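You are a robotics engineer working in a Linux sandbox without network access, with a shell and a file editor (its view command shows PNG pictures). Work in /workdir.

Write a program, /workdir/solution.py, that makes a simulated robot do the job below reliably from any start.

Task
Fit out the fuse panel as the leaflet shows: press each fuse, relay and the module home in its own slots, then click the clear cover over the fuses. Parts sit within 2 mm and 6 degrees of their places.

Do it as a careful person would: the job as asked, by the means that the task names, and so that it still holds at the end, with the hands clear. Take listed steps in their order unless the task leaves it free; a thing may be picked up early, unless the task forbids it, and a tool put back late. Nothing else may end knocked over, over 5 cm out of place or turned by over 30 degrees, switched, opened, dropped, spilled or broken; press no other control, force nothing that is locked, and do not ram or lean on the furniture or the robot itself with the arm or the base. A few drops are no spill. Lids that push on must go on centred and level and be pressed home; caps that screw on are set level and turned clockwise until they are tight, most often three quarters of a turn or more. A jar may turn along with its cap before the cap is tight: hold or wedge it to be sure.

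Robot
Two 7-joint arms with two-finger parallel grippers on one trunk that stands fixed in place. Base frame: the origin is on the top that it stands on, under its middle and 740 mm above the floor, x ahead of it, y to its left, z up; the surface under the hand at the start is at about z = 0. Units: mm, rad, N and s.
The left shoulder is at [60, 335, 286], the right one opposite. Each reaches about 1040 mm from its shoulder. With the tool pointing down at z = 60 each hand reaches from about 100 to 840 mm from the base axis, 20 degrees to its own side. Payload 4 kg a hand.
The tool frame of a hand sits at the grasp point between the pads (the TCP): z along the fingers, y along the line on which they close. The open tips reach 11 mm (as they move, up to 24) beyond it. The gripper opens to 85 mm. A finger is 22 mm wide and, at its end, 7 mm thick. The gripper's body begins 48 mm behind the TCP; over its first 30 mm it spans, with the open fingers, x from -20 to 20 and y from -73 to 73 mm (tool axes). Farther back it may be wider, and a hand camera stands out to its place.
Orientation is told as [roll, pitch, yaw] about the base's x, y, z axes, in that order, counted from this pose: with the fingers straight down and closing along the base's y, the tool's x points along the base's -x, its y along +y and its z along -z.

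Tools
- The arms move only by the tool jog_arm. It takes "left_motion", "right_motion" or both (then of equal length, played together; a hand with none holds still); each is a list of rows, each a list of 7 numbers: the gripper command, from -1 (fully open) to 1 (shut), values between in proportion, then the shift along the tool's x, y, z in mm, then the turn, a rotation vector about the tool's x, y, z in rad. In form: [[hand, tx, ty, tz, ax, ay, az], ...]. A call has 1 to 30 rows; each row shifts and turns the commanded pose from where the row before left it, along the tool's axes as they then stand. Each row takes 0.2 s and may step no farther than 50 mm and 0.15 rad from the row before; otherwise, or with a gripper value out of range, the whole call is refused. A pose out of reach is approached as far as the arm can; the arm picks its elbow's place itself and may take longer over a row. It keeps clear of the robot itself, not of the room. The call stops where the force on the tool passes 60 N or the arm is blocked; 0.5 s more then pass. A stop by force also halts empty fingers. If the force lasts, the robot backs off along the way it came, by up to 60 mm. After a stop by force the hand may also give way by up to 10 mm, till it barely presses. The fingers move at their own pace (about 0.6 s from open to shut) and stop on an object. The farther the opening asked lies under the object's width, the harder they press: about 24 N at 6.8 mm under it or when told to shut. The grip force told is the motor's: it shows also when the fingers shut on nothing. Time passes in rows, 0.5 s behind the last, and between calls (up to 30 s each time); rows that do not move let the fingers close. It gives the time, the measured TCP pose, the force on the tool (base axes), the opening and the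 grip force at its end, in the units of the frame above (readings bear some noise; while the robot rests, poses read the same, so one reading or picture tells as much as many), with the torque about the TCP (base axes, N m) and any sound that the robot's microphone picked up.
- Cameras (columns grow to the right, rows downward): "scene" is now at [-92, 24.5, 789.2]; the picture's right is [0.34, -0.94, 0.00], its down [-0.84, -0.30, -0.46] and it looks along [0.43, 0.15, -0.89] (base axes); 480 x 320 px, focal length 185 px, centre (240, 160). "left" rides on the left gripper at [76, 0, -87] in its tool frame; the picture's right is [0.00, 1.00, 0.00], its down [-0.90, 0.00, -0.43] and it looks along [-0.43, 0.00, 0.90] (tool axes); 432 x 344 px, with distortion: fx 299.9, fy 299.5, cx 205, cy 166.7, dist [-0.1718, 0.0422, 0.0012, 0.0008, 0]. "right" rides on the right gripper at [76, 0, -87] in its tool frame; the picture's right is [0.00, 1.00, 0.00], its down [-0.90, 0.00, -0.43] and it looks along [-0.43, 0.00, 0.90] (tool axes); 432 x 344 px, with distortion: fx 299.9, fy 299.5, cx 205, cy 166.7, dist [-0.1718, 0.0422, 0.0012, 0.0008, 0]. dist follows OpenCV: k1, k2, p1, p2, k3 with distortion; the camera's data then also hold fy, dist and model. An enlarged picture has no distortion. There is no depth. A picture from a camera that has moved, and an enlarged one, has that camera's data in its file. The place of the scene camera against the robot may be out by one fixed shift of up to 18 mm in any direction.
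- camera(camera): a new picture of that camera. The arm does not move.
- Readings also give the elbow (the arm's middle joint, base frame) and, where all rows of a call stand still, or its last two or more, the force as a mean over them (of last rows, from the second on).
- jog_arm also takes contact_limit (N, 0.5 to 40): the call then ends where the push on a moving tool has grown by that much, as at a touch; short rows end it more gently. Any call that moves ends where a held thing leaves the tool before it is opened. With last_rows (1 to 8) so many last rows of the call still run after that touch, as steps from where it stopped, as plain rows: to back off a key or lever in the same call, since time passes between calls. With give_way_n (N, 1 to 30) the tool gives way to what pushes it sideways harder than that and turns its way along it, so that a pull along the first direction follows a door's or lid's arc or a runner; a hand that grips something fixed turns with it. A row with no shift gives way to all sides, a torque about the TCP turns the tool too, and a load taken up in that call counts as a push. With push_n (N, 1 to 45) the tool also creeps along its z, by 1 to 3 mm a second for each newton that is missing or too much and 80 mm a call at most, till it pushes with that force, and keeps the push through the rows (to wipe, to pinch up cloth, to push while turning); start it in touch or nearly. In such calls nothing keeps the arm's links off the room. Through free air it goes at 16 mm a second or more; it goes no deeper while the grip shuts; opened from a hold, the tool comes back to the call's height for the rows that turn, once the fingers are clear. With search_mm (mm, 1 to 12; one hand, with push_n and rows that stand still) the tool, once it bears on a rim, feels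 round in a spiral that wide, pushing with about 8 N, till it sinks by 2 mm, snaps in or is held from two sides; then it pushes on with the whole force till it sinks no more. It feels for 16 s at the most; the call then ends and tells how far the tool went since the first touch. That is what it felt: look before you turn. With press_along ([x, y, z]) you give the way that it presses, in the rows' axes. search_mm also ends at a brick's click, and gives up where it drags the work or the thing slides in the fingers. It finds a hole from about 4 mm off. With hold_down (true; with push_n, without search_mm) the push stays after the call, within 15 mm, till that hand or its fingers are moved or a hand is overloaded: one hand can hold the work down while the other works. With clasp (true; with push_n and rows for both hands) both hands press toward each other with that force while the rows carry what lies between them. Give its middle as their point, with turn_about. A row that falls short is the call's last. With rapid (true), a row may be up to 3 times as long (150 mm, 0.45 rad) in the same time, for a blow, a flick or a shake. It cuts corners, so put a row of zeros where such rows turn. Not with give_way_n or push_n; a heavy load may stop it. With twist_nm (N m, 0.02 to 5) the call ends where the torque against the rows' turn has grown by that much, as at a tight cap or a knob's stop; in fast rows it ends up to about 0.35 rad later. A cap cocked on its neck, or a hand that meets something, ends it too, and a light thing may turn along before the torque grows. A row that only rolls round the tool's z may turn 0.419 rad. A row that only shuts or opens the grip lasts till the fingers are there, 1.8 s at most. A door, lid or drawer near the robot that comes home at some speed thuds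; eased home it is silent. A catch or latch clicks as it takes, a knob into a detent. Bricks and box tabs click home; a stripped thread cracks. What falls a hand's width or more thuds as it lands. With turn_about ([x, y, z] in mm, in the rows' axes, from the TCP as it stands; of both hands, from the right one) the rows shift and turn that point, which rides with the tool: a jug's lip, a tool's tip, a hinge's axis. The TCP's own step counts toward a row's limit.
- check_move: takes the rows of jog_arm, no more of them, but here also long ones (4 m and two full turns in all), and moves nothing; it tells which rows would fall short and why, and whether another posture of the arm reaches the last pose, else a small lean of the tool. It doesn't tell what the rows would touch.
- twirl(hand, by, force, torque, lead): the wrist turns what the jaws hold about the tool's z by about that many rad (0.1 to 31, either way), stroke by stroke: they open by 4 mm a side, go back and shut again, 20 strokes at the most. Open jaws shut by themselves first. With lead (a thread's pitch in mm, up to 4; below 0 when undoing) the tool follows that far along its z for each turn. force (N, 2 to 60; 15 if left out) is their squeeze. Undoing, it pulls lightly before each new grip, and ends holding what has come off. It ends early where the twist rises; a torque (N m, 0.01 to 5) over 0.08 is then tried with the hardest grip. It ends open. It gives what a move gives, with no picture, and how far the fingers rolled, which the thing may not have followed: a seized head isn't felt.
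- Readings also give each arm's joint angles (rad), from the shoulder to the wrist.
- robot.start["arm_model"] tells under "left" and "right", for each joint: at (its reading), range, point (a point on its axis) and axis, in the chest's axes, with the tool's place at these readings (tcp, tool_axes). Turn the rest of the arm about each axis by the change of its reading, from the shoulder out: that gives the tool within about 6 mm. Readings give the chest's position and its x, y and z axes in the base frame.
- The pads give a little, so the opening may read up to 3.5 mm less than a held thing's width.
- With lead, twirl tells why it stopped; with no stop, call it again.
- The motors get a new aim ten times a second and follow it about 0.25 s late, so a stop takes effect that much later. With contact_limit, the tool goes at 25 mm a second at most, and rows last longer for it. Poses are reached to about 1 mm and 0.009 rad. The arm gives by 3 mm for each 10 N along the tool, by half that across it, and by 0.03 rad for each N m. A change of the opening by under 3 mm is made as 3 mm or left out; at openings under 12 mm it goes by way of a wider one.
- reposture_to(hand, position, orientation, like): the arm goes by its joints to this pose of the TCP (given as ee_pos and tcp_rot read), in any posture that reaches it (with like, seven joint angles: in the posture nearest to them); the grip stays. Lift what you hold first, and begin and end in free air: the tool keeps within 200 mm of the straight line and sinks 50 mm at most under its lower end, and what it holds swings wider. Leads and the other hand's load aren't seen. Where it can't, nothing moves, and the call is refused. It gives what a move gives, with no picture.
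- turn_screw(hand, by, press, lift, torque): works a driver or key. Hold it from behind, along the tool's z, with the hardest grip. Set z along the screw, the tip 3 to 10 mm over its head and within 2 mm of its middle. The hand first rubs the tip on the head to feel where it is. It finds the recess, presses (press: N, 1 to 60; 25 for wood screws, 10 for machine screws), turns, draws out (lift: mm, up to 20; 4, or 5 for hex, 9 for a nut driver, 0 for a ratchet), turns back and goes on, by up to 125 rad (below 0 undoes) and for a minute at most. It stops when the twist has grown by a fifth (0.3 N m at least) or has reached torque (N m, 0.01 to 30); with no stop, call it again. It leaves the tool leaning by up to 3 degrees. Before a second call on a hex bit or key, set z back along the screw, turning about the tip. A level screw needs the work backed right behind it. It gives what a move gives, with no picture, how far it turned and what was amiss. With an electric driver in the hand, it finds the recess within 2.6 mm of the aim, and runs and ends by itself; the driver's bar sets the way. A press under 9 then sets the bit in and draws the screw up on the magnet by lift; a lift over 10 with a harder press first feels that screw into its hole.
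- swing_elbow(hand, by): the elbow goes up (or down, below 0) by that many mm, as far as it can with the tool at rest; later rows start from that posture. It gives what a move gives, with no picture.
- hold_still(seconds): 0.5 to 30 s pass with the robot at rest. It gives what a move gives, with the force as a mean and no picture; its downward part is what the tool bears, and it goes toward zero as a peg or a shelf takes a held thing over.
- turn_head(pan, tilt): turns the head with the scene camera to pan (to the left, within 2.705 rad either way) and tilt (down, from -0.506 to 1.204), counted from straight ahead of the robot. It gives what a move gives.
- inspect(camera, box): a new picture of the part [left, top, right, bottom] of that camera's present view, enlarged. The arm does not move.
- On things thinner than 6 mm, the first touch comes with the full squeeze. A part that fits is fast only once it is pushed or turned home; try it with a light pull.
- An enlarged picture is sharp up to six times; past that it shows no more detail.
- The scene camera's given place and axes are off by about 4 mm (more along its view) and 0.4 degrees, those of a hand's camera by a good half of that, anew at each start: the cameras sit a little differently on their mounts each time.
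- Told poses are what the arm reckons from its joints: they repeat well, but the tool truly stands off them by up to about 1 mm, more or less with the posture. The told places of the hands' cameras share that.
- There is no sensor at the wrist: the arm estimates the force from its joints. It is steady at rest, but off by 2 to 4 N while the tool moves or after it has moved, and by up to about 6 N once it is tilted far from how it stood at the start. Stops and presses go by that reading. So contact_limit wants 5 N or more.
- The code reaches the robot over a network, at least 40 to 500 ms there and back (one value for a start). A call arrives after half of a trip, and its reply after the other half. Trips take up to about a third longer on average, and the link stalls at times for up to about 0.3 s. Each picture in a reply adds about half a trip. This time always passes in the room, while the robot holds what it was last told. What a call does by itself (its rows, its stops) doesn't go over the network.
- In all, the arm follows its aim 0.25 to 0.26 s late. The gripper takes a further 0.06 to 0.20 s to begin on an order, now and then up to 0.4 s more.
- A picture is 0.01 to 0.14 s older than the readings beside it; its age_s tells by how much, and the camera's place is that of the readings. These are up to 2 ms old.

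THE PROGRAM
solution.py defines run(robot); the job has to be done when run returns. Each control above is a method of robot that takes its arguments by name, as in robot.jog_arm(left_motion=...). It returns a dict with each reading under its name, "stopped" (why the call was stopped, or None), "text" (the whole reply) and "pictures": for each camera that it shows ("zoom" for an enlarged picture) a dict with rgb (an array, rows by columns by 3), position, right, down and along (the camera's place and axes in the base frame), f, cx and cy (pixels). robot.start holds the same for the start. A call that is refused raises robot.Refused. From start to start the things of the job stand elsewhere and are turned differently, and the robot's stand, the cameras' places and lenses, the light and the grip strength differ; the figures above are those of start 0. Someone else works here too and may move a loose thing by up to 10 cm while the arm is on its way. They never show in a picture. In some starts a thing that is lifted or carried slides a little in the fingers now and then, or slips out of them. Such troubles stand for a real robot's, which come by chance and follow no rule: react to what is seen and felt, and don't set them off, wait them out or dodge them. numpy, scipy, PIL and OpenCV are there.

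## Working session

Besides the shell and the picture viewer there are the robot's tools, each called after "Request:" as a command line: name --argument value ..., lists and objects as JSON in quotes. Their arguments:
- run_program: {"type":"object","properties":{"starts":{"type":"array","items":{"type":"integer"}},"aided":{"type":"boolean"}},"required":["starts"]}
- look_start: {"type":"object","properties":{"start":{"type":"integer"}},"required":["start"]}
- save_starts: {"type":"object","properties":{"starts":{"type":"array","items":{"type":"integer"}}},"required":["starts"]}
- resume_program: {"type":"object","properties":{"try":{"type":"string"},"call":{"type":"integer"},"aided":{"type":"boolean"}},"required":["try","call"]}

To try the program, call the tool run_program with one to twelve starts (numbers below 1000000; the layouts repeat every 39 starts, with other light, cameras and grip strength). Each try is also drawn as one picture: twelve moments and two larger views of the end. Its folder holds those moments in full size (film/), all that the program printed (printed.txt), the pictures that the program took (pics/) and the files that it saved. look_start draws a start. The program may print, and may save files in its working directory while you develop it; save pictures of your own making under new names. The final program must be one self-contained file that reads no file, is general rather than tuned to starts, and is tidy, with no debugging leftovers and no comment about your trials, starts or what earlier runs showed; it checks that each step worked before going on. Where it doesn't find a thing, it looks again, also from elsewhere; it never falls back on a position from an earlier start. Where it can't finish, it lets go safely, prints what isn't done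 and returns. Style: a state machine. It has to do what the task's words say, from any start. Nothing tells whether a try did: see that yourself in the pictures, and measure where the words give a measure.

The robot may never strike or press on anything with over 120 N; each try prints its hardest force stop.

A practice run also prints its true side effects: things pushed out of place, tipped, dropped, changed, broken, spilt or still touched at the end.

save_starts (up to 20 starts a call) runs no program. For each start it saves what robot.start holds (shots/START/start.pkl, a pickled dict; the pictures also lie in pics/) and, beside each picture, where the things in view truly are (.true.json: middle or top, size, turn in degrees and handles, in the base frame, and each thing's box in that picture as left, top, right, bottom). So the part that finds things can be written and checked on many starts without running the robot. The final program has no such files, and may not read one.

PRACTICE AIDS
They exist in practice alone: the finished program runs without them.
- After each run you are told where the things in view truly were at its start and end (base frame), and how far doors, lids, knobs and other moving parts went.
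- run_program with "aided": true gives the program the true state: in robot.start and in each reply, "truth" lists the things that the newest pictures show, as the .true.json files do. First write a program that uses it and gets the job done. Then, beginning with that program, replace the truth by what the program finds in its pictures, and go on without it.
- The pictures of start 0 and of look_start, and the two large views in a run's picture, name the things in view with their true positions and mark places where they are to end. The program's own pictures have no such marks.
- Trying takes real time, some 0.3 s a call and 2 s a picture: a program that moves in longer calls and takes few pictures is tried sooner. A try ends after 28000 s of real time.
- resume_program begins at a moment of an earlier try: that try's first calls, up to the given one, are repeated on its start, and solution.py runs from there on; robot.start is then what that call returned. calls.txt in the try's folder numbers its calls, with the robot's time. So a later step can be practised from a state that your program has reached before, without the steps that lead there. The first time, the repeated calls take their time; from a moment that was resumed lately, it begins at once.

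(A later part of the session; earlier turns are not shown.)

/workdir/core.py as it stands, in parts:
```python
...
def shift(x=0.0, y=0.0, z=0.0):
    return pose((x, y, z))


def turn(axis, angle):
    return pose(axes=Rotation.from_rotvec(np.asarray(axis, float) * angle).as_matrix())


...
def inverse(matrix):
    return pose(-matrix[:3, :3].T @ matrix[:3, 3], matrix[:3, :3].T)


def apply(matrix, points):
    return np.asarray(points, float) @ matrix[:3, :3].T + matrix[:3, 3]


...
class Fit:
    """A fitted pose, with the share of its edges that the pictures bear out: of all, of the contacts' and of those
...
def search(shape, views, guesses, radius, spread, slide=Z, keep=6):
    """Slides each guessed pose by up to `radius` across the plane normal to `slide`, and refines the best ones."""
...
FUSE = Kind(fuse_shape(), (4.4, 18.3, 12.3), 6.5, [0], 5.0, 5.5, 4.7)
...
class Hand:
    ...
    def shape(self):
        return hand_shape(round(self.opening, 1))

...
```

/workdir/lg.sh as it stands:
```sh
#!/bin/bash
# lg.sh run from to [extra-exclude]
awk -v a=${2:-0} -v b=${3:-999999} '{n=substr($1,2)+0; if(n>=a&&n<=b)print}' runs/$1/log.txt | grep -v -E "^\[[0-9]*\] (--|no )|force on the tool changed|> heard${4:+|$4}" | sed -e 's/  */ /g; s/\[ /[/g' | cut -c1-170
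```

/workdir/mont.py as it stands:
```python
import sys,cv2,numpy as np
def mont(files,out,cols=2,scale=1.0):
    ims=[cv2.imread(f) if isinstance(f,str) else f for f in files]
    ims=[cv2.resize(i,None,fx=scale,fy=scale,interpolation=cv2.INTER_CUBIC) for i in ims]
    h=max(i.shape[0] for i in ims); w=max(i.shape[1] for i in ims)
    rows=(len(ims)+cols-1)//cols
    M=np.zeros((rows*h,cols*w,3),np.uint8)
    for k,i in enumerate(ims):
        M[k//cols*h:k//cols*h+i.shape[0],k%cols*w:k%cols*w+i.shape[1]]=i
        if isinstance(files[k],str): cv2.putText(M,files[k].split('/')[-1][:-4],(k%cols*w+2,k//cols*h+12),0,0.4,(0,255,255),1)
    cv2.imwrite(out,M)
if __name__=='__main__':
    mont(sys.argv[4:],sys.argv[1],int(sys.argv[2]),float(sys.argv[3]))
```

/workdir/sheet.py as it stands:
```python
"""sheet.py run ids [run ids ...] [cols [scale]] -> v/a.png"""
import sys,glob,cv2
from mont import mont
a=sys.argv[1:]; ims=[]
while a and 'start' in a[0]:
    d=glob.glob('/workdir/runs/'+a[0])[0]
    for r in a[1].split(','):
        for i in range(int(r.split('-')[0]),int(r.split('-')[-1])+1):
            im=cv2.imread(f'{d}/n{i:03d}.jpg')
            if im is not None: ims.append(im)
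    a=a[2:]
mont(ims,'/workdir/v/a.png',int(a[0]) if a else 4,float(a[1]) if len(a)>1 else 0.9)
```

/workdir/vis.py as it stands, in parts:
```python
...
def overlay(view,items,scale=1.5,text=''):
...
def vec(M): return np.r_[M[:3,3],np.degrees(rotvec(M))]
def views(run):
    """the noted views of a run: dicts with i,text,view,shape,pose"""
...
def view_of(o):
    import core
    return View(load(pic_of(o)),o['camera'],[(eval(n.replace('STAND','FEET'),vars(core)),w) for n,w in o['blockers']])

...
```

View /workdir/runs/031_start51/film.png

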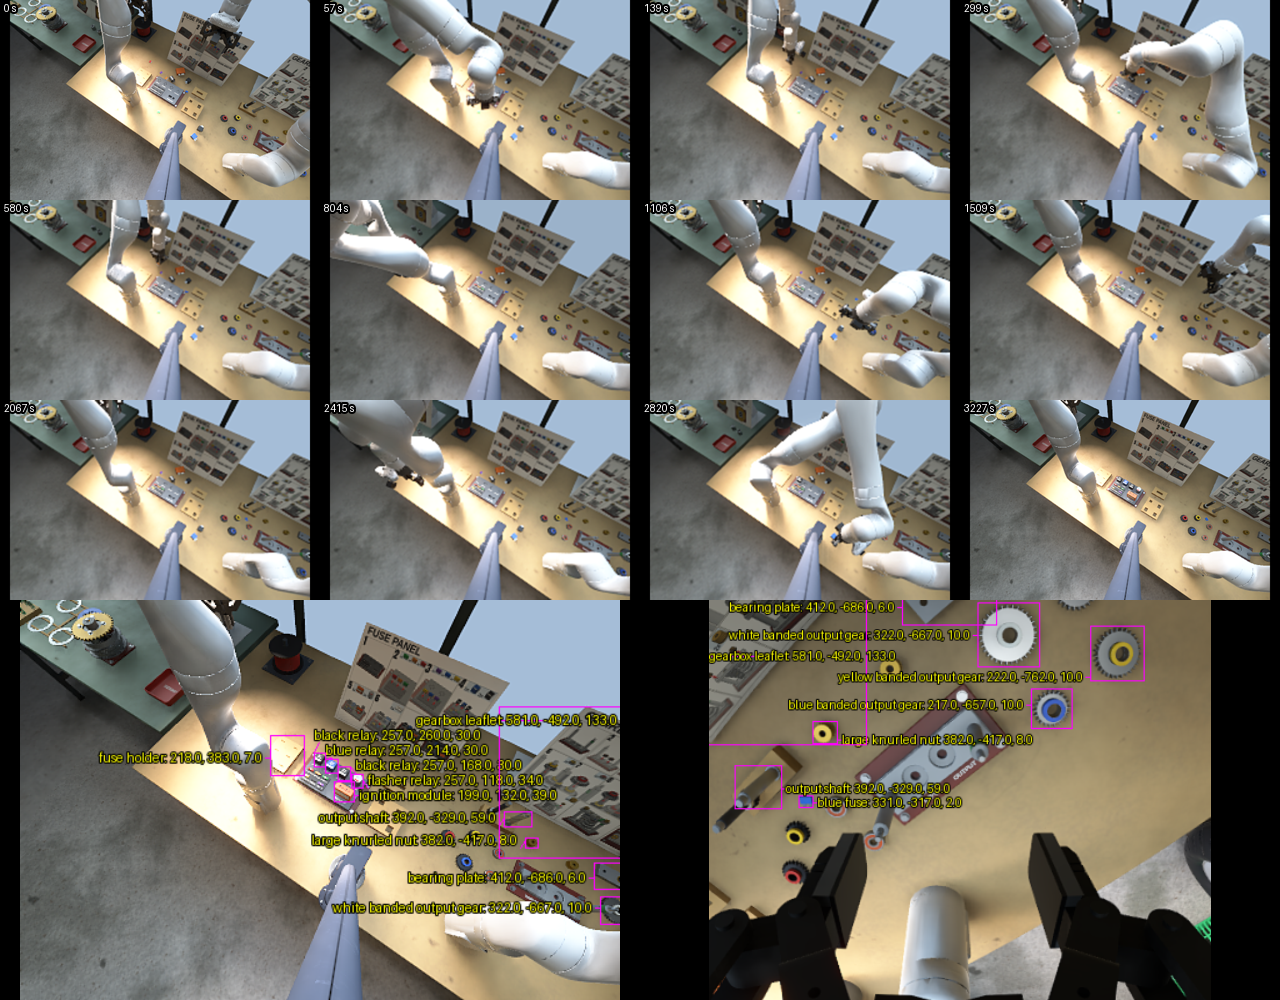

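```bash
cd /workdir && awk '{n=substr($1,2)+0; if(n>=690&&n<=760)print}' runs/031_start52/log.txt | grep -v -E "^\[[0-9]*\] (no )" | sed -e 's/  */ /g; s/\[ /[/g' | cut -c1-260 | head -50; echo; ./lg.sh 031_start53 135 152
```

```text
[691] taker pads #168 s=0.76 k=0.00 [-0.11 0.38 -0.82 -0. 0.01 0. ]
[691] rolls [0.43 0.27]
[691] held left orange [16.53 0.63 156. ] #169 s=0.43 k=0.43 [-0.04 2.28 -2.02 2.74 0.14 0.04]
[691] own ref c=0.91 #170 s=0.88 k=0.00 [0. -1.36 1.08 -1.39 0.03 0.03]
[694] -- plug
[697] panel #171 s=0.80 k=0.47 [-0.3 1.53 -0.02 0. -0.07 0.07]
[699] panel #172 s=0.88 k=0.78 [0.02 -1.54 -0.03 0. 0.03 0.01]
[701] off [0.48 -0.38 13.26 -0.01 0.03 -0.35] 27.07 [1.35 0.54 0.79 2.46 -0.05 0.53 -2.11]
[702] push 17 [0.79 -0.57 4.4 ] [0.9 0.2 34.4] []
[703] push 21 [1.04 -0.47 3.74] [1. 1.4 36.2] []
[704] push 25 [0.76 -0.67 2.87] [0.8 1.7 36.2] []
[706] stands #173 s=0.69 k=0.00 [0.22 -0.16 4.38 -0.06 -1.53 0.01]
[708] -- press_home
[711] > stopped in row 2 (left hand): the force on the tool changed by as much as was asked; the commanded pose now lies on the row's line, as far along as the tool got
[711] touch 13.28 []
[712] > stops so far: 1, the hardest at 66 N | stopped in row 9 (left hand): the force on the tool passed its limit at 66 N (the readings are from after the stop); the commanded pose is now the measured one
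[712] SETBACK ignition module press_home the push was stopped (stopped in row 9 (left hand): the force on the tool passed its limit at 66 N (the readings are from after the stop); the commanded pose is now the measured one)
[712] -- recover
[713] > stops so far: 1, the hardest at 66 N
[714] > stops so far: 1, the hardest at 66 N
[714] -- choose
[714] ===== ignition module
[714] -- seek
[716] > stops so far: 1, the hardest at 66 N
[719] FOUND module orange [23.57 0.66 212. ] p=0.54 [271. 276. 35.] #175 s=0.82 k=0.63 [253.71 262.19 34.12 -32.9 87. 29.42]
[719] -- approach
[720] grasp left offer 1.6 58.0 70.0 0.32
[721] > stops so far: 1, the hardest at 66 N
[721] -- pick
[722] > stops so far: 1, the hardest at 66 N
[723] above #176 s=0.75 k=0.75 [0.82 0.72 1.05 0.51 0.83 1.54]
[724] > stops so far: 1, the hardest at 66 N
[725] > stops so far: 1, the hardest at 66 N
[726] > stops so far: 1, the hardest at 66 N
[727] > stops so far: 1, the hardest at 66 N
[728] > stops so far: 1, the hardest at 66 N
[728] width 58.0 [-0.2 0.6 3.2] 28.9 [-0.27 -0.95 -0.36] [0.03 0.49 -0.02 2.45 -0.39 0.41 2.79]
[729] > stops so far: 1, the hardest at 66 N
[729] -- hand_over
[731] > stops so far: 1, the hardest at 66 N
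[732] > stops so far: 1, the hardest at 66 N
[733] rolls [0.72 0.47]
[733] held left grey [156. 0.03 154. ] #177 s=0.72 k=0.72 [1.32 -0. 0.01 0.09 3.64 -0.02]
[735] > stops so far: 1, the hardest at 66 N
[736] > stops so far: 1, the hardest at 66 N
[736] meet 0 [-0.04 0.99 0.79 1.73 -0.88 1.7 -0.48] [0.71 1.02 -0.14 1.03 -0.72 0.98 -0.53]
[738] taker pads #178 s=0.29 k=0.00 [0.4 -0.01 -0.04 -0. -0. -0. ]
[738] giver pads #179 s=0.56 k=0.00 [1.31 -1.1 -2.66 -0.11 -0. 0.31]
[738] rolls [0.79 0.52]
[738] held left orange [13.38 0.52 143. ] #180 s=0.55 k=0.79 [0.34 0.1 -0.12 -0.16 5.62 -0.37]

[137] width 18.5 [1.4 0.3 1.9] 25.2 [-0.11 0.39 -0.79] [0.02 0.67 -0.17 2.05 0.36 0.42 2.12]
[142] held left orange [26.17 0.69 137. ] #36 s=0.84 k=0.85 [-1.28 -0.03 -1.72 -0.09 -0. -0.06]
[145] meet 0 [0.12 0.81 0.32 1.93 -1. 1.28 -0.83] [0.41 0.82 -0.06 1.72 -1.14 0.94 0.26]
[147] taker pads #37 s=0.63 k=0.00 [-0.4 0.08 0.16 -0. -0.02 0.04]
[147] giver pads #38 s=0.62 k=0.00 [-0.01 0.14 0.24 0.02 -0. -0.04]
[147] held left orange [26.53 0.73 131. ] #39 s=0.83 k=0.81 [1.13 -0.01 0.9 -0.02 -0.58 -0.17]
[149] > stopped in row 1 (right hand): the held thing left the tool; the commanded pose is now the measured one
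[149] taken 4.9 None 0.0 [2. -1.8 0.5] [0.6 0.9 -5.1]
[149] SETBACK orange fuse (DIAL 5) hand_over the other hand did not shut on the part
```

```bash
cd /workdir && ./lg.sh 031_start52 670 692; python sheet.py 031_start52 163-174 4 0.9
```

```text
[677] taker pads #164 s=0.77 k=0.00 [-0.09 0.13 -0.28 -0. 0.01 0. ]
[677] rolls [0.58 0.35]
[677] held left orange [16.32 0.63 181. ] #165 s=0.54 k=0.58 [-0.06 -0.8 7.37 -4.87 -0.23 -0.14]
[677] own ref c=0.92 #166 s=0.89 k=0.00 [0.01 -1.79 1.42 -0.73 0.03 -0.02]
[683] own c=0.31/0.92 #167 s=0.46 k=0.00 [0. 0. 0. 0. 0. 0.]
[691] taker pads #168 s=0.76 k=0.00 [-0.11 0.38 -0.82 -0. 0.01 0. ]
[691] rolls [0.43 0.27]
[691] held left orange [16.53 0.63 156. ] #169 s=0.43 k=0.43 [-0.04 2.28 -2.02 2.74 0.14 0.04]
[691] own ref c=0.91 #170 s=0.88 k=0.00 [0. -1.36 1.08 -1.39 0.03 0.03]
```

View /workdir/v/a.png

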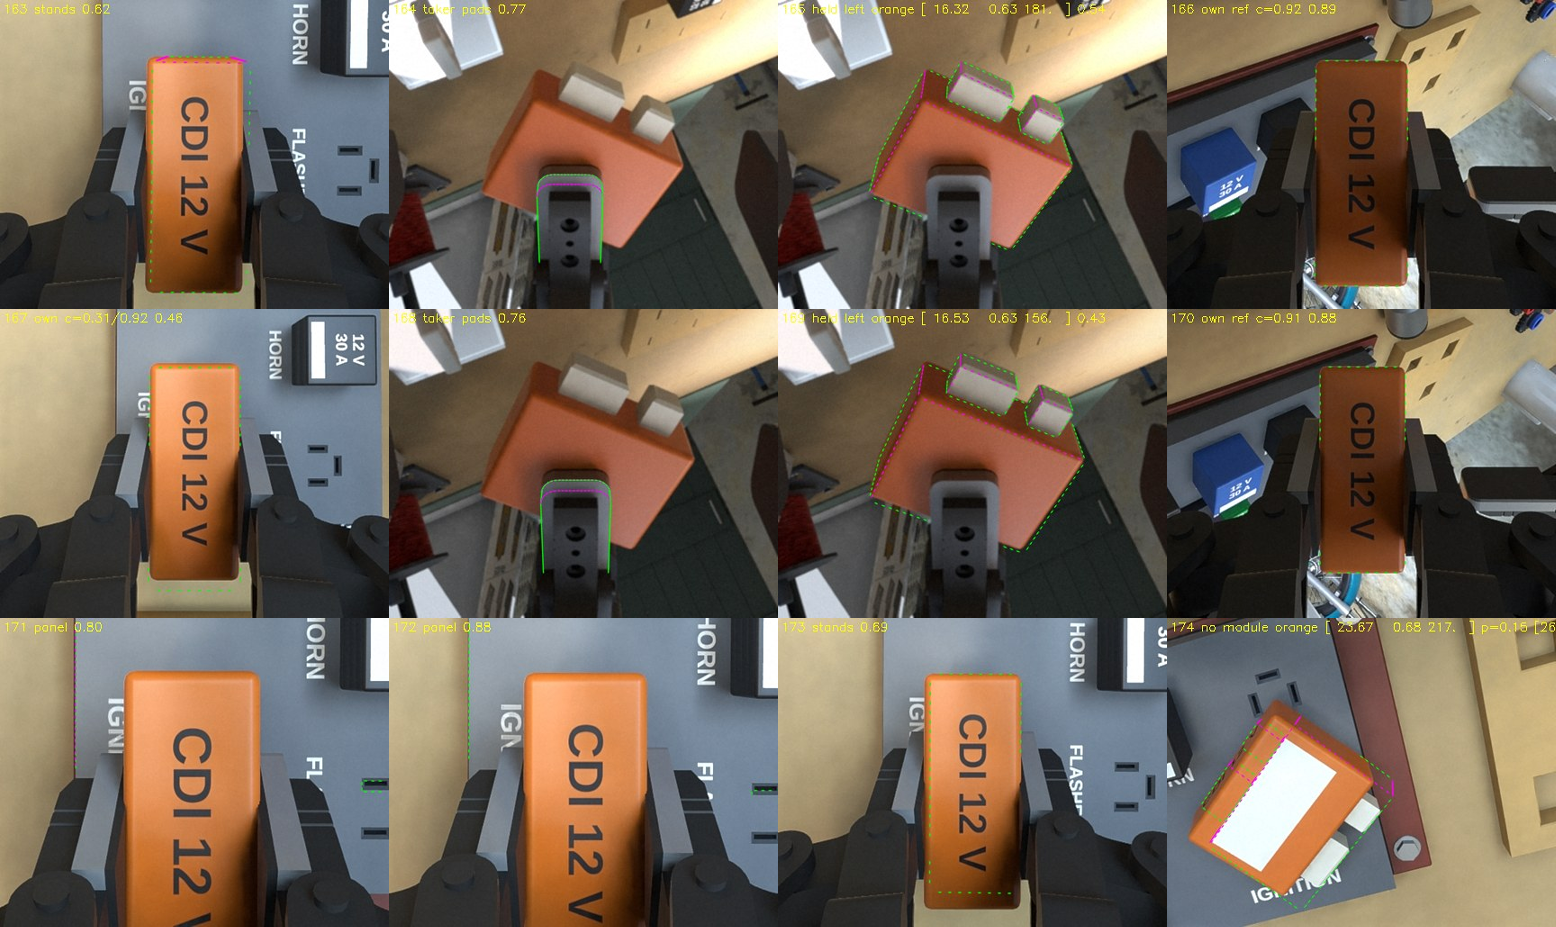

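```bash
cd /workdir && ./lg.sh 031_start52 630 672; python -c "
import core
print([round(k.radius,1) for k in (core.FUSE,core.RELAY,core.FLASHER,core.MODULE,core.COVER)])"; for r in runs/03[01]_*; do echo $r; awk '/=====/{s=$0} s~/module/ && /held|panel|push|off/' $r/log.txt | sed -e 's/  */ /g; s/\[ /[/g' | cut -c1-120 | grep -E "panel|push 17"; done
```

```text
[634] width 58.8 [1.5 -0.9 0.3] 28.6 [-0.02 0.45 -0.78] [1.26 0.93 -0.57 1.55 0.53 0.89 1.48]
[641] rolls [0.65 0.42]
[641] held right orange [17.81 0.69 159. ] #152 s=0.63 k=0.65 [-3.39 -0.05 2.62 0.03 0.32 0.13]
[644] meet 0.4 [0.83 1.06 0.08 1.19 -1.21 0.91 -2.13] [-0.57 0.87 -0.05 1.53 -0.45 1.48 0.57]
[646] taker pads #153 s=0.42 k=0.00 [0. 0. 0. 0. 0. 0.]
[646] giver pads #154 s=0.80 k=0.00 [0.58 1.29 -1.07 0.05 -0. -0.1 ]
[646] rolls [0.6 0.39]
[646] held right orange [17.18 0.68 167. ] #155 s=0.77 k=0.60 [-1.43 -0.19 1.18 -0.09 1.23 0.59]
[648] taken 21.6 None 23.9 [-3. 0.5 3. ] [1.5 0.6 -1.6]
[652] taker pads #156 s=0.66 k=0.00 [-0.05 0.07 -0.2 0. -0. -0. ]
[652] rolls [0.61 0.37]
[652] held left orange [18.21 0.7 159. ] #157 s=0.53 k=0.61 [0.05 0.27 0.09 0.9 0.29 0.05]
[652] own ref c=0.76 #158 s=0.77 k=0.00 [0.01 -0.79 2.03 -0.99 0.06 0.16]
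[658] own c=0.81/0.76 #159 s=0.83 k=0.00 [0. 0. 0. 0. 0. 0.]
[659] panel #160 s=0.80 k=0.53 [0.12 -0.61 -0.24 0.04 -0. 0.09]
[661] own c=0.82/0.76 #161 s=0.83 k=0.00 [0. 0. 0. 0. 0. 0.]
[662] panel #162 s=0.88 k=0.78 [0.21 -1.58 -0. -0. 0.06 -0.01]
[664] off [-0.12 0.11 13.44 -0.14 -0.16 -0.2 ] 21.72 [1.35 0.49 0.83 2.48 -0.06 0.51 -2.06]
[665] push 17 [1.71 -1.02 3.84] [-0.8 4.8 37.7] []
[666] push 21 [1.61 -0.93 2.26] [-0.3 5. 37.7] []
[667] push 25 [1.29 -1.13 1.2 ] [1.3 6.7 37.9] []
[669] stands #163 s=0.62 k=0.00 [-0.17 0.81 10.91 0.32 0.12 -0.47]
[np.float64(14.1), np.float64(26.2), np.float64(29.4), np.float64(38.9), np.float64(54.7)]
runs/030_start39
[638] panel #149 s=0.80 k=0.62 [0.37 -1.21 -0.32 0.07 0.06 -0.16]
[641] panel #151 s=0.89 k=0.82 [-0.39 0.12 0.2 -0.06 0. 0.17]
[644] push 17 [1.07 0.57 0.69] [-1. -1.4 19.1] ['snap']
runs/030_start40
[1091] panel #240 s=0.79 k=0.41 [0.15 -0.01 0.33 -0.04 -0.05 0.05]
[1094] panel #242 s=0.85 k=0.50 [0.04 0.17 -0. -0. -0.03 -0.01]
[1097] push 17 [0.74 -0.01 0.27] [-0.5 0.7 17.6] ['snap']
runs/030_start44
[615] panel #147 s=0.78 k=0.42 [-0.12 0.04 0.49 -0.09 -0.08 -0.02]
[618] panel #149 s=0.86 k=0.60 [0.03 -0.02 0.02 -0.01 -0.01 0. ]
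[621] push 17 [-0.1 0.22 1.09] [0.2 -0.5 18.5] ['snap']
runs/030_start45
[595] panel #145 s=0.72 k=0.25 [-0.04 -0.03 0.16 -0.02 -0.05 0.1 ]
[598] panel #147 s=0.84 k=0.49 [0.33 -0.05 0.06 -0.03 -0. -0.07]
[601] push 17 [0.47 0.28 0.5 ] [0.2 1.1 15.3] ['snap']
runs/030_start46
[653] panel #154 s=0.77 k=0.57 [-0.05 -0.45 -0.61 0.14 0.1 0.02]
[656] panel #156 s=0.87 k=0.78 [-0.08 -0.17 0.33 -0.1 -0.05 0.08]
[659] push 17 [-0.1 0.52 0.33] [-0.8 0.2 15.4] ['snap']
runs/030_start47
[674] panel #165 s=0.77 k=0.35 [0.4 0.58 0.15 -0.02 -0. -0.12]
[676] panel #166 s=0.85 k=0.54 [-0.01 -0.07 -0.02 0. -0.01 -0. ]
[679] push 17 [0.12 -0.22 1.67] [0. -0.6 21.1] ['snap']
runs/030_start48
[705] panel #170 s=0.80 k=0.45 [0.39 -0.3 0.28 -0.05 -0.01 -0.05]
[708] panel #172 s=0.86 k=0.60 [0.2 0.01 -0.1 0.01 -0.01 -0.01]
[711] push 17 [0.15 0.06 1.62] [-0.6 0. 18.5] ['snap']
runs/030_start49
[1185] panel #218 s=0.85 k=0.61 [-0.12 0.4 0.46 -0.08 -0.08 0.05]
[1188] panel #220 s=0.89 k=0.70 [0.05 0.15 -0.1 0.01 -0.02 -0.02]
[1191] push 17 [-0.47 -0.27 0.19] [-0.9 -0.9 14.2] ['snap']
runs/030_start50
[1288] panel #349 s=0.81 k=0.54 [-0.75 0.54 0.1 -0.02 -0.06 0.06]
[1291] panel #351 s=0.88 k=0.67 [0.13 -0.03 0.09 -0.02 -0.03 -0.06]
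[1294] push 17 [0.06 -0.3 0.96] [0.4 0.8 17.4] ['snap']
runs/030_start55
[989] panel #276 s=0.82 k=0.50 [0.07 0.04 0.21 -0.03 -0.07 0.08]
[992] panel #278 s=0.87 k=0.63 [-0.06 0.09 -0.07 0.01 0.01 0.02]
[995] push 17 [0.31 -0.32 0.57] [0.4 -1.7 17. ] ['snap']
runs/031_start49
[715] panel #164 s=0.82 k=0.55 [-0.26 0.05 0.5 -0.08 -0.07 0.01]
[718] panel #166 s=0.88 k=0.65 [0.08 0.1 -0.06 0. -0.03 -0.05]
[721] push 17 [-0.22 -0.1 0.07] [-2.2 1.7 14.7] ['snap']
runs/031_start50
[846] panel #183 s=0.82 k=0.56 [-0.31 0.38 0.27 -0.05 -0.05 0.06]
[849] panel #185 s=0.87 k=0.69 [-0.29 -0.15 0.09 -0.02 -0.04 -0.02]
[852] push 17 [0.26 -0.41 0.78] [-0.2 -0.4 15.9] ['snap']
runs/031_start51
[1809] panel #581 s=0.83 k=0.68 [1.49 0.82 -0.32 0.04 0.11 0.04]
[1812] panel #583 s=0.85 k=0.73 [-0.12 -0.26 -0.04 0. -0.06 0.05]
[1815] push 17 [0.55 -0.06 1.52] [0.3 -2.7 18.7] ['snap']
runs/031_start52
[659] panel #160 s=0.80 k=0.53 [0.12 -0.61 -0.24 0.04 -0. 0.09]
[662] panel #162 s=0.88 k=0.78 [0.21 -1.58 -0. -0. 0.06 -0.01]
[665] push 17 [1.71 -1.02 3.84] [-0.8 4.8 37.7] []
[697] panel #171 s=0.80 k=0.47 [-0.3 1.53 -0.02 0. -0.07 0.07]
[699] panel #172 s=0.88 k=0.78 [0.02 -1.54 -0.03 0. 0.03 0.01]
[702] push 17 [0.79 -0.57 4.4 ] [0.9 0.2 34.4] []
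[751] panel #185 s=0.81 k=0.67 [-0.38 1.45 -0.4 0.13 0.05 0.13]
[754] panel #187 s=0.84 k=0.73 [-0.02 0.06 0.2 -0.08 -0.04 0.06]
[757] push 17 [0.18 -0.02 1.5 ] [1.2 -1.2 16.8] ['snap']
runs/031_start53
[1638] panel #537 s=0.84 k=0.59 [0.08 0.25 0.16 -0.02 -0.01 0.01]
[1641] panel #539 s=0.87 k=0.59 [-0.07 0.01 0.06 -0.02 -0.05 0. ]
[1644] push 17 [-1.44 -0.24 4.39] [0.7 -0.6 29.1] []
[1676] panel #548 s=0.83 k=0.62 [0.09 -0.23 0.02 -0.01 0.02 -0.01]
[1678] panel #549 s=0.89 k=0.70 [-0.02 0.32 -0.08 0.02 -0.02 0. ]
[1681] push 17 [-1.75 -1.63 1.97] [0.3 0.1 22.1] []
[1699] panel #554 s=0.83 k=0.63 [-0.14 0.09 0.02 0.01 0.03 -0.03]
[1701] panel #555 s=0.88 k=0.72 [-0.12 -0.05 -0.1 0.01 -0.03 0.02]
[1766] panel #578 s=0.83 k=0.73 [0.11 -0.76 -0.53 0.16 0.11 0.04]
[1769] panel #580 s=0.88 k=0.81 [-0. 0.22 0.32 -0.12 -0.07 -0.02]
[1772] push 17 [1.98 0.54 5.65] [-0.2 -2.9 28.8] []
[1791] panel #586 s=0.81 k=0.69 [0.12 -0.22 -0.19 0.04 0.07 0.07]
[1794] panel #588 s=0.88 k=0.85 [-0.07 0.28 0.05 -0.01 -0.07 -0.09]
[1797] push 17 [1.71 -0.86 5.21] [-3.4 -3.7 25.9] []
[1815] panel #593 s=0.81 k=0.71 [-0.32 -0.2 -0.12 0.03 0.07 0.08]
[1817] panel #594 s=0.88 k=0.79 [0.37 0.24 0.24 -0.06 -0.07 -0.06]
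[1881] panel #616 s=0.83 k=0.71 [-0.39 -0.1 -0.31 0.12 0.07 0.03]
[1884] panel #618 s=0.88 k=0.81 [0.31 0.01 0.25 -0.09 -0.06 -0.05]
[1887] push 17 [2.69 1.94 5.26] [-0.2 -3.4 27.4] []
[1949] panel #632 s=0.84 k=0.59 [-0.04 0.15 0.45 -0.08 -0. 0. ]
[1952] panel #634 s=0.89 k=0.71 [0.03 0.15 0.08 -0.03 -0.03 0.03]
[1955] push 17 [-0.75 1.87 6.44] [-7.4 -6.1 27.5] []
[1974] panel #640 s=0.84 k=0.61 [-0.09 0.05 -0.02 0.01 0.03 -0.04]
[1977] panel #642 s=0.88 k=0.66 [0.18 0.13 0.02 -0.01 -0.04 0.01]
[1980] push 17 [-0.8 0.65 5.64] [-4. -5.1 30.3] []
[2058] panel #667 s=0.84 k=0.77 [0.08 -0.69 -0.81 0.21 0.11 0.07]
[2061] panel #669 s=0.89 k=0.82 [-0.11 0.08 0.36 -0.13 -0.08 -0.08]
[2108] panel #680 s=0.81 k=0.56 [-0.08 0.38 0.38 -0.06 0.01 0.02]
[2111] panel #682 s=0.87 k=0.64 [-0.04 0.05 0.03 -0.01 -0.03 -0.01]
[2114] push 17 [-1.4 2.12 6.21] [-8. -3.3 27.6] []
[2133] panel #688 s=0.83 k=0.61 [0.21 -0.01 0.05 -0.01 0.03 -0.01]
[2136] panel #690 s=0.89 k=0.72 [0.14 0.06 -0.15 0.02 -0.03 -0.03]
[2202] panel #714 s=0.84 k=0.77 [-0.5 -0.55 -0.6 0.17 0.1 0.09]
[2205] panel #716 s=0.88 k=0.82 [0.36 0.14 0.28 -0.11 -0.08 -0.06]
[2251] panel #727 s=0.82 k=0.56 [-0.26 0.31 0.37 -0.06 -0. 0.01]
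[2254] panel #729 s=0.89 k=0.68 [-0.04 0.02 -0.06 0. -0.02 -0. ]
[2257] push 17 [-1.77 -0.05 4.27] [-1.5 -2. 28.5] []
[2289] panel #738 s=0.83 k=0.62 [0.24 0.24 0.15 -0.01 0.03 -0.03]
[2291] panel #739 s=0.87 k=0.66 [-0.04 -0.17 -0.07 0. -0.03 -0. ]
[2294] push 17 [-1.93 -0.86 5.66] [-1.3 -3.3 30.6] []
[2312] panel #744 s=0.83 k=0.65 [-0.11 0.12 0.1 -0.01 0.04 0.01]
[2314] panel #745 s=0.87 k=0.66 [0.05 0.04 -0.17 0.01 -0.03 -0.01]
[2379] panel #768 s=0.84 k=0.73 [-0.14 -0.83 -0.68 0.19 0.09 0.03]
[2382] panel #770 s=0.88 k=0.82 [-0.13 -0.09 0.25 -0.1 -0.07 -0.03]
[2385] push 17 [2.6 0.66 5.92] [-3.8 -2.3 28.3] []
[2404] panel #776 s=0.84 k=0.74 [0.28 0.07 -0.17 0.03 0.06 0.08]
[2407] panel #778 s=0.89 k=0.85 [0.06 0.37 0.19 -0.04 -0.06 -0.07]
[2410] push 17 [1.27 -0.48 6.82] [-3.2 -5.3 27.3] []
[2428] panel #783 s=0.82 k=0.73 [-0.33 -0.27 -0.17 0.04 0.05 0.06]
[2430] panel #784 s=0.88 k=0.79 [0.35 0.35 0.36 -0.08 -0.06 0. ]
[2433] push 17 [1.76 -0.43 6.37] [-1.8 -7.6 27.6] []
[2451] panel #789 s=0.78 k=0.64 [-0.34 -0.39 -0.22 0.04 0.05 0.05]
[2453] panel #790 s=0.88 k=0.75 [0.25 0.18 0.18 -0.03 -0.05 -0.07]
[2514] panel #810 s=0.82 k=0.71 [-0.05 -0.04 -0.4 0.14 0.07 0.03]
[2517] panel #812 s=0.88 k=0.81 [0.25 0.05 0.31 -0.11 -0.07 -0.04]
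[2564] panel #823 s=0.83 k=0.60 [-0.01 0.43 0.3 -0.05 -0. -0.01]
[2567] panel #825 s=0.88 k=0.70 [-0.15 0.1 0.14 -0.03 -0.04 0. ]
[2570] push 17 [-2.88 -1.47 5.24] [-2.2 -3.7 27.4] []
[2589] panel #831 s=0.83 k=0.61 [0.08 -0.09 -0.02 0.01 0.02 -0.01]
[2592] panel #833 s=0.88 k=0.71 [-0.08 0.1 -0.11 0.01 0. -0.05]
[2595] push 17 [-1.62 -0.76 5.1 ] [-1.3 -4.2 27.6] []
[2613] panel #838 s=0.82 k=0.61 [-0.08 -0.06 0.19 -0.02 0.01 0.05]
[2615] panel #839 s=0.88 k=0.70 [0.09 0.15 -0.12 0.01 -0.03 -0.01]
[2680] panel #863 s=0.83 k=0.74 [-0.12 -0.47 -0.59 0.16 0.1 0.01]
[2683] panel #865 s=0.89 k=0.83 [0.1 -0.02 0.3 -0.1 -0.07 0. ]
[2729] panel #876 s=0.83 k=0.57 [-0.04 0.41 0.2 -0.04 0.03 -0. ]
[2732] panel #878 s=0.89 k=0.67 [-0.02 -0.25 0.11 -0.03 -0.05 -0.01]
[2800] panel #902 s=0.82 k=0.72 [-0.18 -0.47 -0.64 0.17 0.07 0.03]
[2803] panel #904 s=0.88 k=0.79 [0.31 -0.02 0.12 -0.07 -0.05 -0.03]
[2806] push 17 [4.17 0.5 6.5 ] [-4.2 -2.7 28.6] []
[2825] panel #910 s=0.80 k=0.66 [-0.09 -0.02 -0.04 0.01 0.05 0.08]
[2828] panel #912 s=0.87 k=0.80 [-0.07 0.28 0.17 -0.03 -0.04 -0.04]
[2831] push 17 [4.03 0.73 7.16] [-1.9 -3.1 30.4] []
[2849] panel #917 s=0.82 k=0.61 [0.27 0.46 0.48 -0.1 0. -0.06]
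[2851] panel #918 s=0.87 k=0.68 [-0.43 -0.09 -0.19 0.03 -0.05 0.02]
[2897] panel #929 s=0.83 k=0.59 [0.36 -0.17 0.09 -0.01 0.04 0. ]
[2900] panel #931 s=0.87 k=0.65 [-0.3 0.19 0.14 -0.03 -0.02 -0. ]
[2903] push 17 [-1.96 -0.64 6.24] [-2.8 -3.6 29.7] []
[2922] panel #937 s=0.82 k=0.58 [0.4 -0.18 -0.04 0.01 0.02 0.01]
[2925] panel #939 s=0.87 k=0.66 [-0.18 0.11 -0.08 0.01 -0.02 -0.03]
[2928] push 17 [-1.15 0.89 5.51] [-2.7 -5.9 29.5] []
[2946] panel #944 s=0.83 k=0.63 [-0.02 0. -0.03 0.01 0.06 -0. ]
[2948] panel #945 s=0.88 k=0.69 [-0.19 0.21 0.06 -0.01 -0.06 0.03]
[2996] panel #957 s=0.83 k=0.56 [0.18 -0.12 -0.07 0.02 0.05 0.01]
[2999] panel #959 s=0.88 k=0.65 [0.06 0.03 0.05 -0.02 -0.03 -0. ]
[3002] push 17 [-1.26 -1.72 4.93] [-1.8 -2.8 28.8] []
[3034] panel #968 s=0.79 k=0.49 [-0.4 0.06 0.06 -0.01 0.02 0.02]
[3036] panel #969 s=0.85 k=0.58 [0.47 -0.25 -0.01 -0. -0.02 -0.02]
[3039] push 17 [-0.74 0.69 4.96] [-4.7 -3.4 30.8] []
[3057] panel #974 s=0.90 k=0.68 [-0.32 0.74 -0.49 0.09 0.02 -0.03]
[3059] panel #975 s=0.89 k=0.63 [0.49 -0.1 0.01 -0. -0. -0.05]
[3121] panel #996 s=0.83 k=0.72 [-0.09 -1.11 -0.24 0.1 0.06 0.15]
[3124] panel #998 s=0.89 k=0.83 [-0.42 0.16 0.21 -0.08 -0.06 -0.06]
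[3170] panel #1009 s=0.82 k=0.49 [0.37 0.59 0.33 -0.07 0.02 0.01]
[3173] panel #1011 s=0.87 k=0.67 [-0.33 0.06 0.12 -0.02 -0.06 -0.01]
[3176] push 17 [-1.45 -0.39 5.72] [-3.8 -4.4 30.1] []
[3195] panel #1017 s=0.84 k=0.64 [0.36 -0.03 0.21 -0.04 0.04 0. ]
[3198] panel #1019 s=0.88 k=0.68 [-0.14 -0.09 -0.26 0.03 -0.03 -0.03]
[3262] panel #1042 s=0.83 k=0.73 [-0.33 -0.88 -0.69 0.19 0.08 0.06]
[3265] panel #1044 s=0.88 k=0.82 [0.17 0.21 0.24 -0.09 -0.06 -0.03]
[3312] panel #1055 s=0.82 k=0.60 [0.14 0.39 0.42 -0.08 0.02 0.01]
[3315] panel #1057 s=0.88 k=0.65 [0.05 0.31 -0.03 0. -0.04 -0.03]
[3375] panel #1076 s=0.84 k=0.76 [0.01 -0.55 -0.68 0.19 0.1 0.02]
[3378] panel #1078 s=0.88 k=0.81 [-0.15 0.05 0.33 -0.11 -0.08 -0.01]
[3424] panel #1089 s=0.81 k=0.50 [-0.08 0.41 0.45 -0.08 0.01 0. ]
[3427] panel #1091 s=0.88 k=0.65 [0.14 0.26 -0.05 0. -0.04 -0.01]
[3430] push 17 [-1.52 0.46 5.37] [-2.9 -5.3 29.5] []
[3449] panel #1097 s=0.82 k=0.70 [-0.11 -1.04 -0.54 0.1 0.09 0.07]
[3452] panel #1099 s=0.88 k=0.83 [0.21 0.52 0.13 -0.03 -0.06 -0.07]
[3455] push 17 [-1.92 -0.02 6.09] [-2.3 -11. 26.5] []
[3473] panel #1104 s=0.81 k=0.66 [0.02 0.28 0.45 -0.07 0.01 -0.01]
[3475] panel #1105 s=0.85 k=0.72 [-0.09 0.02 -0.05 0. -0.01 -0.04]
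[3538] panel #1126 s=0.82 k=0.72 [-0.08 -0.66 -0.69 0.18 0.05 0.07]
[3541] panel #1128 s=0.89 k=0.82 [0.06 0.27 0.21 -0.09 -0.06 -0.02]
[3544] push 17 [2.09 -0.04 4.78] [-2.5 -4. 27.6] []
[3563] panel #1134 s=0.79 k=0.65 [-0.08 -0.19 -0.14 0.02 0.05 0.04]
[3566] panel #1136 s=0.89 k=0.85 [0.09 0.04 0.23 -0.04 -0.04 -0.03]
[3569] push 17 [1.17 0.41 6.52] [-5.4 -4.1 28.3] []
[3630] panel #1150 s=0.83 k=0.58 [0.03 0.56 0.32 -0.07 0.02 0.03]
[3633] panel #1152 s=0.88 k=0.68 [0.13 0.01 0.05 -0.01 -0.05 -0.03]
[3636] push 17 [-1.53 -0.7 5.2 ] [-3.3 -3.5 29.8] []
[3668] panel #1161 s=0.80 k=0.54 [-0.07 -0.16 0.14 -0.01 0.04 -0.01]
[3670] panel #1162 s=0.86 k=0.64 [-0.03 0.01 -0.15 0.01 -0.02 -0.02]
[3673] push 17 [-0.43 0.01 4.86] [-2.7 -4.1 26.7] []
[3691] panel #1167 s=0.88 k=0.55 [0.1 0.54 -0.16 0.04 -0. -0.01]
[3693] panel #1168 s=0.81 k=0.51 [-0.13 -0.42 0.07 -0.03 -0.01 0.07]
runs/031_start54
[746] panel #172 s=0.78 k=0.41 [0.65 -0.58 0.28 -0.03 -0.01 -0.03]
[749] panel #174 s=0.86 k=0.61 [0.26 0.22 -0.14 0.01 -0.02 -0.04]
[752] push 17 [-0.69 0.53 1.3 ] [0.5 -1.8 16.2] ['snap']
runs/031_start55
[747] panel #160 s=0.80 k=0.46 [0.18 0.05 0.29 -0.06 -0.09 0.09]
[750] panel #162 s=0.88 k=0.66 [-0.01 0.03 -0.08 0.01 0.01 0.02]
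[753] push 17 [0.31 -0.01 0.73] [-1.2 -0.5 18.7] ['snap']
runs/031_start58
[638] panel #160 s=0.83 k=0.66 [0.03 -0.83 -0.03 0.02 -0.03 0.07]
[641] panel #162 s=0.83 k=0.67 [0.03 0.19 0.28 -0.07 -0.03 0.06]
[644] push 17 [0.3 -0.39 -1.86] [-1.3 0.2 14.2] ['snap']
```

```bash
cd /workdir && sed -n 88,181p src/30_fit.py; cat vis.py fake.py
```

```text
    """A fitted pose, with the share of its edges that the pictures bear out: of all, of the contacts' and of those
    that run across the picture."""

    def __init__(self, shape, views, where):
        self.pose = where
        rows = [np.zeros((4, 0))]
        for view in views:
            points, pixels, normals, weight, key = view.edges_of(shape, where)
            if len(points):
                slack = max(1.0, 0.22 / view.pixel_size(points).mean())
                offsets, strengths = view.find_edges(pixels, normals, 2 * slack)
                hits = strengths * np.exp(-0.5 * (offsets / slack) ** 2)
                rows.append([hits, weight, weight * key, weight * (np.abs(normals[:, 1]) > 0.8)])
        hits, *weights = np.hstack(rows)
        self.score, self.key_score, self.cross_score = weights @ hits / (np.sum(weights, 1) + (3, 1, 1))
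        self.merit = self.score + 0.5 * self.key_score


def refine(shape, views, guess, spread, reach=2.0, prior=None):
    """Pulls a model onto the edges within `reach` mm. `spread` tells how far it may stray from the prior pose:
    three shifts and three turns, along the axes of the views' frame."""
    prior = guess if prior is None else prior
    leeway = np.diag(np.asarray(spread, float) ** 2)
    leeway[3:, 3:] += shape.rolling ** 2 * np.outer(guess[:3, 2], guess[:3, 2])
    where, stiffness = guess, np.linalg.inv(leeway)
    for span in (reach, reach, reach / 2, reach / 4, 0.0):
        matches = []
        for view in views:
            points, pixels, normals, weights, _ = view.edges_of(shape, where)
            if len(points) < 4:
                continue
            size = view.pixel_size(points).mean()
            pixel_span = max(span / size, 0.35 / size, 2.5)
            offsets, strengths = view.find_edges(pixels, normals, pixel_span)
            targets = pixels + offsets[:, None] * normals
            planes = np.column_stack([normals, -((targets - view.centre) * normals).sum(1) / view.focal])
            weights = weights * strengths * min(1, 40 / weights.sum()) / max(0.1, 0.5 * size) ** 2
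            matches.append((apply(inverse(where), points), unit(planes) @ view.camera[:3, :3].T,
                            np.tile(view.eye, (len(points), 1)), weights, np.full(len(points), pixel_span * size)))
        if not matches:
            break
        local, planes, eyes, weights, spans = (np.concatenate(column) for column in zip(*matches))
        for tightness in (0.6, 0.4, 0.3):
            points, pivot = apply(where, local), apply(where, shape.middle)
            misses = ((points - eyes) * planes).sum(1)
            trust = weights / (1 + (misses / (tightness * spans)) ** 2) ** 2
            slopes = np.hstack([planes, np.cross(points - pivot, planes)])
            strayed = np.r_[pivot - apply(prior, shape.middle), rotvec(where[:3, :3] @ prior[:3, :3].T)]
            step = -np.linalg.solve(slopes.T * trust @ slopes + stiffness,
                                    slopes.T @ (trust * misses) + stiffness @ strayed)
            where = pose(pivot + step[:3]) @ turn(step[3:], 1) @ pose(-pivot) @ where
    return Fit(shape, views, where)


def edge_maps(view, shrink, border):
    """Edge strength in eight directions, on a smaller copy of the picture with an empty border."""
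    small = cv2.resize(view.blurred(1.2), None, fx=shrink, fy=shrink, interpolation=cv2.INTER_AREA)
    by_x, by_y = (cv2.Sobel(small, cv2.CV_32F, i, 1 - i) / 8 for i in (1, 0))
    xx, xy, yy = (by_x * by_x).sum(2), (by_x * by_y).sum(2), (by_y * by_y).sum(2)
    maps = []
    for angle in np.arange(8) * PI / 8:
        across = np.maximum(xx * np.cos(angle) ** 2 + xy * np.sin(2 * angle) + yy * np.sin(angle) ** 2, 0)
        height = np.maximum(np.sqrt(across) - 1.3 * np.sqrt(np.maximum(xx + yy - across, 0)), 0)
        strength = cv2.GaussianBlur((height / (height + 0.035)).astype(np.float32), (0, 0), 0.9)
        maps.append(np.pad(strength, border))
    return np.array(maps)


def search(shape, views, guesses, radius, spread, slide=Z, keep=6):
    """Slides each guessed pose by up to `radius` across the plane normal to `slide`, and refines the best ones."""
    view, grain = views[0], length(np.ptp(shape.corners, axis=0)) / 70
    size = view.pixel_size(apply(guesses[0], shape.middle))
    shrink = min(1.0, size / grain)
    border = int(radius * shrink / size) + 2
    maps = edge_maps(view, shrink, border)
    moves = np.array([move for move in itertools.product(range(1 - border, border), repeat=2)
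                      if np.hypot(*move) < border])
    ranked = []
    for guess in guesses:
        _, pixels, normals, weights, _ = view.edges_of(shape, guess)
        if weights.sum() < 8:
            continue
        cells = np.round((pixels + 0.5) * shrink - 0.5).astype(int) + border
        sectors = np.round(np.arctan2(normals[:, 1], normals[:, 0]) * 8 / PI).astype(int) % 8
        index = (sectors * maps.shape[1] + cells[:, 1]) * maps.shape[2] + cells[:, 0]
        scores = weights @ maps.take(index[:, None] + moves @ (1, maps.shape[2]), mode="clip") / weights.sum()
        middle = apply(guess, shape.middle)
        ray = view.camera[:3, :3] @ np.r_[(view.project(middle) + moves[scores.argmax()] / shrink - view.centre)
                                          / view.focal, 1]
        landed = view.eye + ray * ((middle - view.eye) @ slide) / (ray @ slide)
        ranked.append((scores.max(), pose(landed - middle) @ guess))
    ranked.sort(key=lambda entry: -entry[0])
    fits = [refine(shape, views, guess, spread, 3 * grain) for _, guess in ranked[:keep]]
    return sorted(fits, key=lambda fit: -fit.merit) or [Fit(shape, [], guesses[0])]
from core import *
import pickle
from mont import mont
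np.set_printoptions(precision=2,suppress=True,linewidth=200)
def told(p): return frame(p['position'],p['right'],p['along'])
def overlay(view,items,scale=1.5,text=''):
    im=cv2.resize(view.rgb[...,::-1],None,fx=scale,fy=scale,interpolation=cv2.INTER_CUBIC)
    for shape,w in items:
        P,px,n,wt,k=view.edges_of(shape,w)
        for p,q,ww in zip(px,n,wt):
            c=(p+.5)*scale-.5; t=np.array([q[1],-q[0]])*1.5
            cv2.line(im,tuple(np.round((c-t)*16).astype(int)),tuple(np.round((c+t)*16).astype(int)),(0,255,0) if ww>.4 else (255,0,255),1,cv2.LINE_AA,4)
    cv2.putText(im,text,(3,14),0,.45,(0,255,255),1)
    return im
def bundle(make,par,free,views,poses,spread,iters=4,reach=1.0,verbose=True):
    """dims + per-view pose; make(par)->Shape"""
    par=dict(par); priors=list(poses); poses=list(poses)
    for it in range(iters):
        S=make(par); Sd=[make({**par,k:par[k]+1e-3}) for k in free]
        nf=len(free); H=np.eye(nf)/3.**2; g=np.zeros(nf); sc=[]
        for i,v in enumerate(views):
            f=refine(S,[v],poses[i],spread,reach,priors[i]); poses[i]=w=f.pose; sc.append(f.score)
            P,px,n,wt,_=v.edges_of(S,w); size=v.pixel_size(P).mean(); span=max(3,reach*(1 if it<iters-2 else .4)/size)
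            off,st=v.find_edges(px,n,span)
            pl=unit(np.column_stack([n,-((px+off[:,None]*n-v.centre)*n).sum(1)/v.focal]))@v.camera[:3,:3].T
            r=((P-v.eye)*pl).sum(1); W=wt*st/(1+(r/(.5*span*size))**2)**2/max(.1,size)**2
            L=apply(inverse(w),P); idx=((L[:,None]-S.samples[None,:,:3])**2).sum(2).argmin(1)
            J=np.column_stack([(((s.samples[idx,:3]-S.samples[idx,:3])*1e3@w[:3,:3].T)*pl).sum(1) if len(s.samples)==len(S.samples) else 0*r for s in Sd])
            Jp=np.hstack([pl,np.cross(P-apply(w,S.middle),pl)])
            A=Jp.T*W@Jp+np.diag(1/np.array(spread)**2); B=Jp.T*W@J
            strayed=np.r_[apply(w,S.middle)-apply(priors[i],S.middle),rotvec(w[:3,:3]@priors[i][:3,:3].T)]
            H+=J.T*W@J-B.T@np.linalg.solve(A,B); g+=J.T@(W*r)-B.T@np.linalg.solve(A,Jp.T@(W*r)+strayed/np.array(spread)**2)
        d=-np.linalg.solve(H,g)
        for k,x in zip(free,d): par[k]+=x
    if verbose: print({k:(round(float(par[k]),2),round(float(s),2)) for k,s in zip(free,np.sqrt(np.diag(np.linalg.inv(H))))},np.round(sc,2))
    return par,poses
import json
from PIL import Image
def load(path):
    path=path.replace('.png','').replace('.json','')
    p=json.load(open(path+'.json')); p['rgb']=np.array(Image.open(path+'.png').convert('RGB')); return p
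def vec(M): return np.r_[M[:3,3],np.degrees(rotvec(M))]
def views(run):
    """the noted views of a run: dicts with i,text,view,shape,pose"""
    import core,glob
    d=glob.glob('/workdir/runs/'+run)[0]; f=open(d+'/views.pkl','rb'); out=[]
    while True:
        try: out.append(pickle.load(f))
        except EOFError: break
    for o in out: o['dir']=d
    return out
def view_of(o):
    import core
    return View(load(pic_of(o)),o['camera'],[(eval(n.replace('STAND','FEET'),vars(core)),w) for n,w in o['blockers']])

_TH={}
def pic_of(o):
    import glob,os
    d=o['dir']; th=lambda f: cv2.resize(cv2.imread(f),(27,21),interpolation=cv2.INTER_AREA)[2:].astype(np.int16)
    if d not in _TH:
        c=d+'/thumbs.pkl'
        if not os.path.exists(c):
            F=sorted(glob.glob(d+'/pics/*zoom.png')); pickle.dump((F,np.array([th(f) for f in F])),open(c,'wb'))
        _TH[d]=pickle.load(open(c,'rb'))
    F,T=_TH[d]; return F[np.abs(T-th(f"{d}/n{o['i']:03d}.jpg")).mean((1,2,3)).argmin()]
import pickle,core,numpy as np
from core import *
from vis import vec
core.log=lambda *a:None; core.note=lambda *a:None; core.vec=vec
class Fake:
    class Refused(Exception): pass
    def __init__(s,n=2): s.start=pickle.load(open(f'/workdir/shots/{n}/start.pkl','rb'))
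    def check_move(s,**k): return {'text':''}
def job(px,py,n=2):
    j=Job(Fake(n)); j.bench.panel=shift(px,py); j.bench.sheet=shift(px+236,py)
    for h in j.hands: h.sighted=h.rest; j.readings[h.name+'_joint angles']=[0]*7
    return j
```

```bash
cd /workdir && cat > sock.py <<'E'
from vis import *
import core,copy,time
V=views('031_start53')
panel=shift(274.5,138)
def chroma(view,w):
    v=copy.copy(view); v.tones=view.tones*np.float32((w,1,1)); v.blurs={}; return v
ims=[]
for i in (16,77,79,80,81,83,84,94,95):
    view=view_of(V[i])
    guesses=[panel@shift(-25,-46,10)@turn(Y,t)@shift(z=6.5) for t in (0,0.15,-0.15,0.3,-0.3,0.45,-0.45)]
    f=search(FUSE.shape,[view],guesses,5,(3,3,2,0.05,0.2,0.05))[0]
    print(i,V[i]['text'][:20],'was',round(Fit(FUSE.shape,[view],V[i]['pose']).merit,2),'sock',round(f.score,2),round(f.merit,2),vec(inverse(panel)@f.pose),apply(f.pose,FUSE.shape.middle))
    ims.append(overlay(view,[(FUSE.shape,f.pose)],1.0,f'{i} {f.score:.2f}'))
mont(ims,'/workdir/v/a.png',5,0.7)
E
python sock.py
```

```text
16 FOUND fuse blue [216 was 0.7 sock 0.7 0.7 [-27.72 -45.77  16.31   0.72  -9.07  -0.48] [246.32  92.2   19.18]
77 above was 0.85 sock 0.87 0.87 [-28.04 -47.43  17.32  -1.06 -10.78  -0.24] [245.92  90.63  20.17]
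79 FOUND fuse blue [217 was 0.79 sock 0.8 0.8 [-24.17 -46.86  15.74  -1.57 -33.41   0.87] [248.73  91.2   18.16]
80 above was 0.8 sock 0.8 0.8 [-28.26 -46.55  14.88  -0.72  -8.65  -0.04] [245.81  91.49  17.74]
81 above was 0.77 sock 0.83 0.83 [-24.2  -46.29  17.01  -0.19 -33.05  -0.1 ] [248.72  91.72  19.44]
83 FOUND fuse blue [216 was 0.75 sock 0.69 0.69 [-21.26 -45.87  13.48  -0.49  10.57   0.09] [253.77  92.15  16.33]
84 above was 0.74 sock 0.84 0.84 [-25.6  -45.16  15.83   0.25  31.03   0.04] [250.4   92.83  18.31]
94 FOUND fuse blue [218 was 0.78 sock 0.7 0.7 [-22.78 -44.07  15.94  -0.97 -25.66   0.43] [250.47  93.97  18.55]
95 above was 0.72 sock 0.84 0.84 [-27.13 -46.6   15.79  -0.08  33.38  -0.06] [248.96  91.4   18.21]
```

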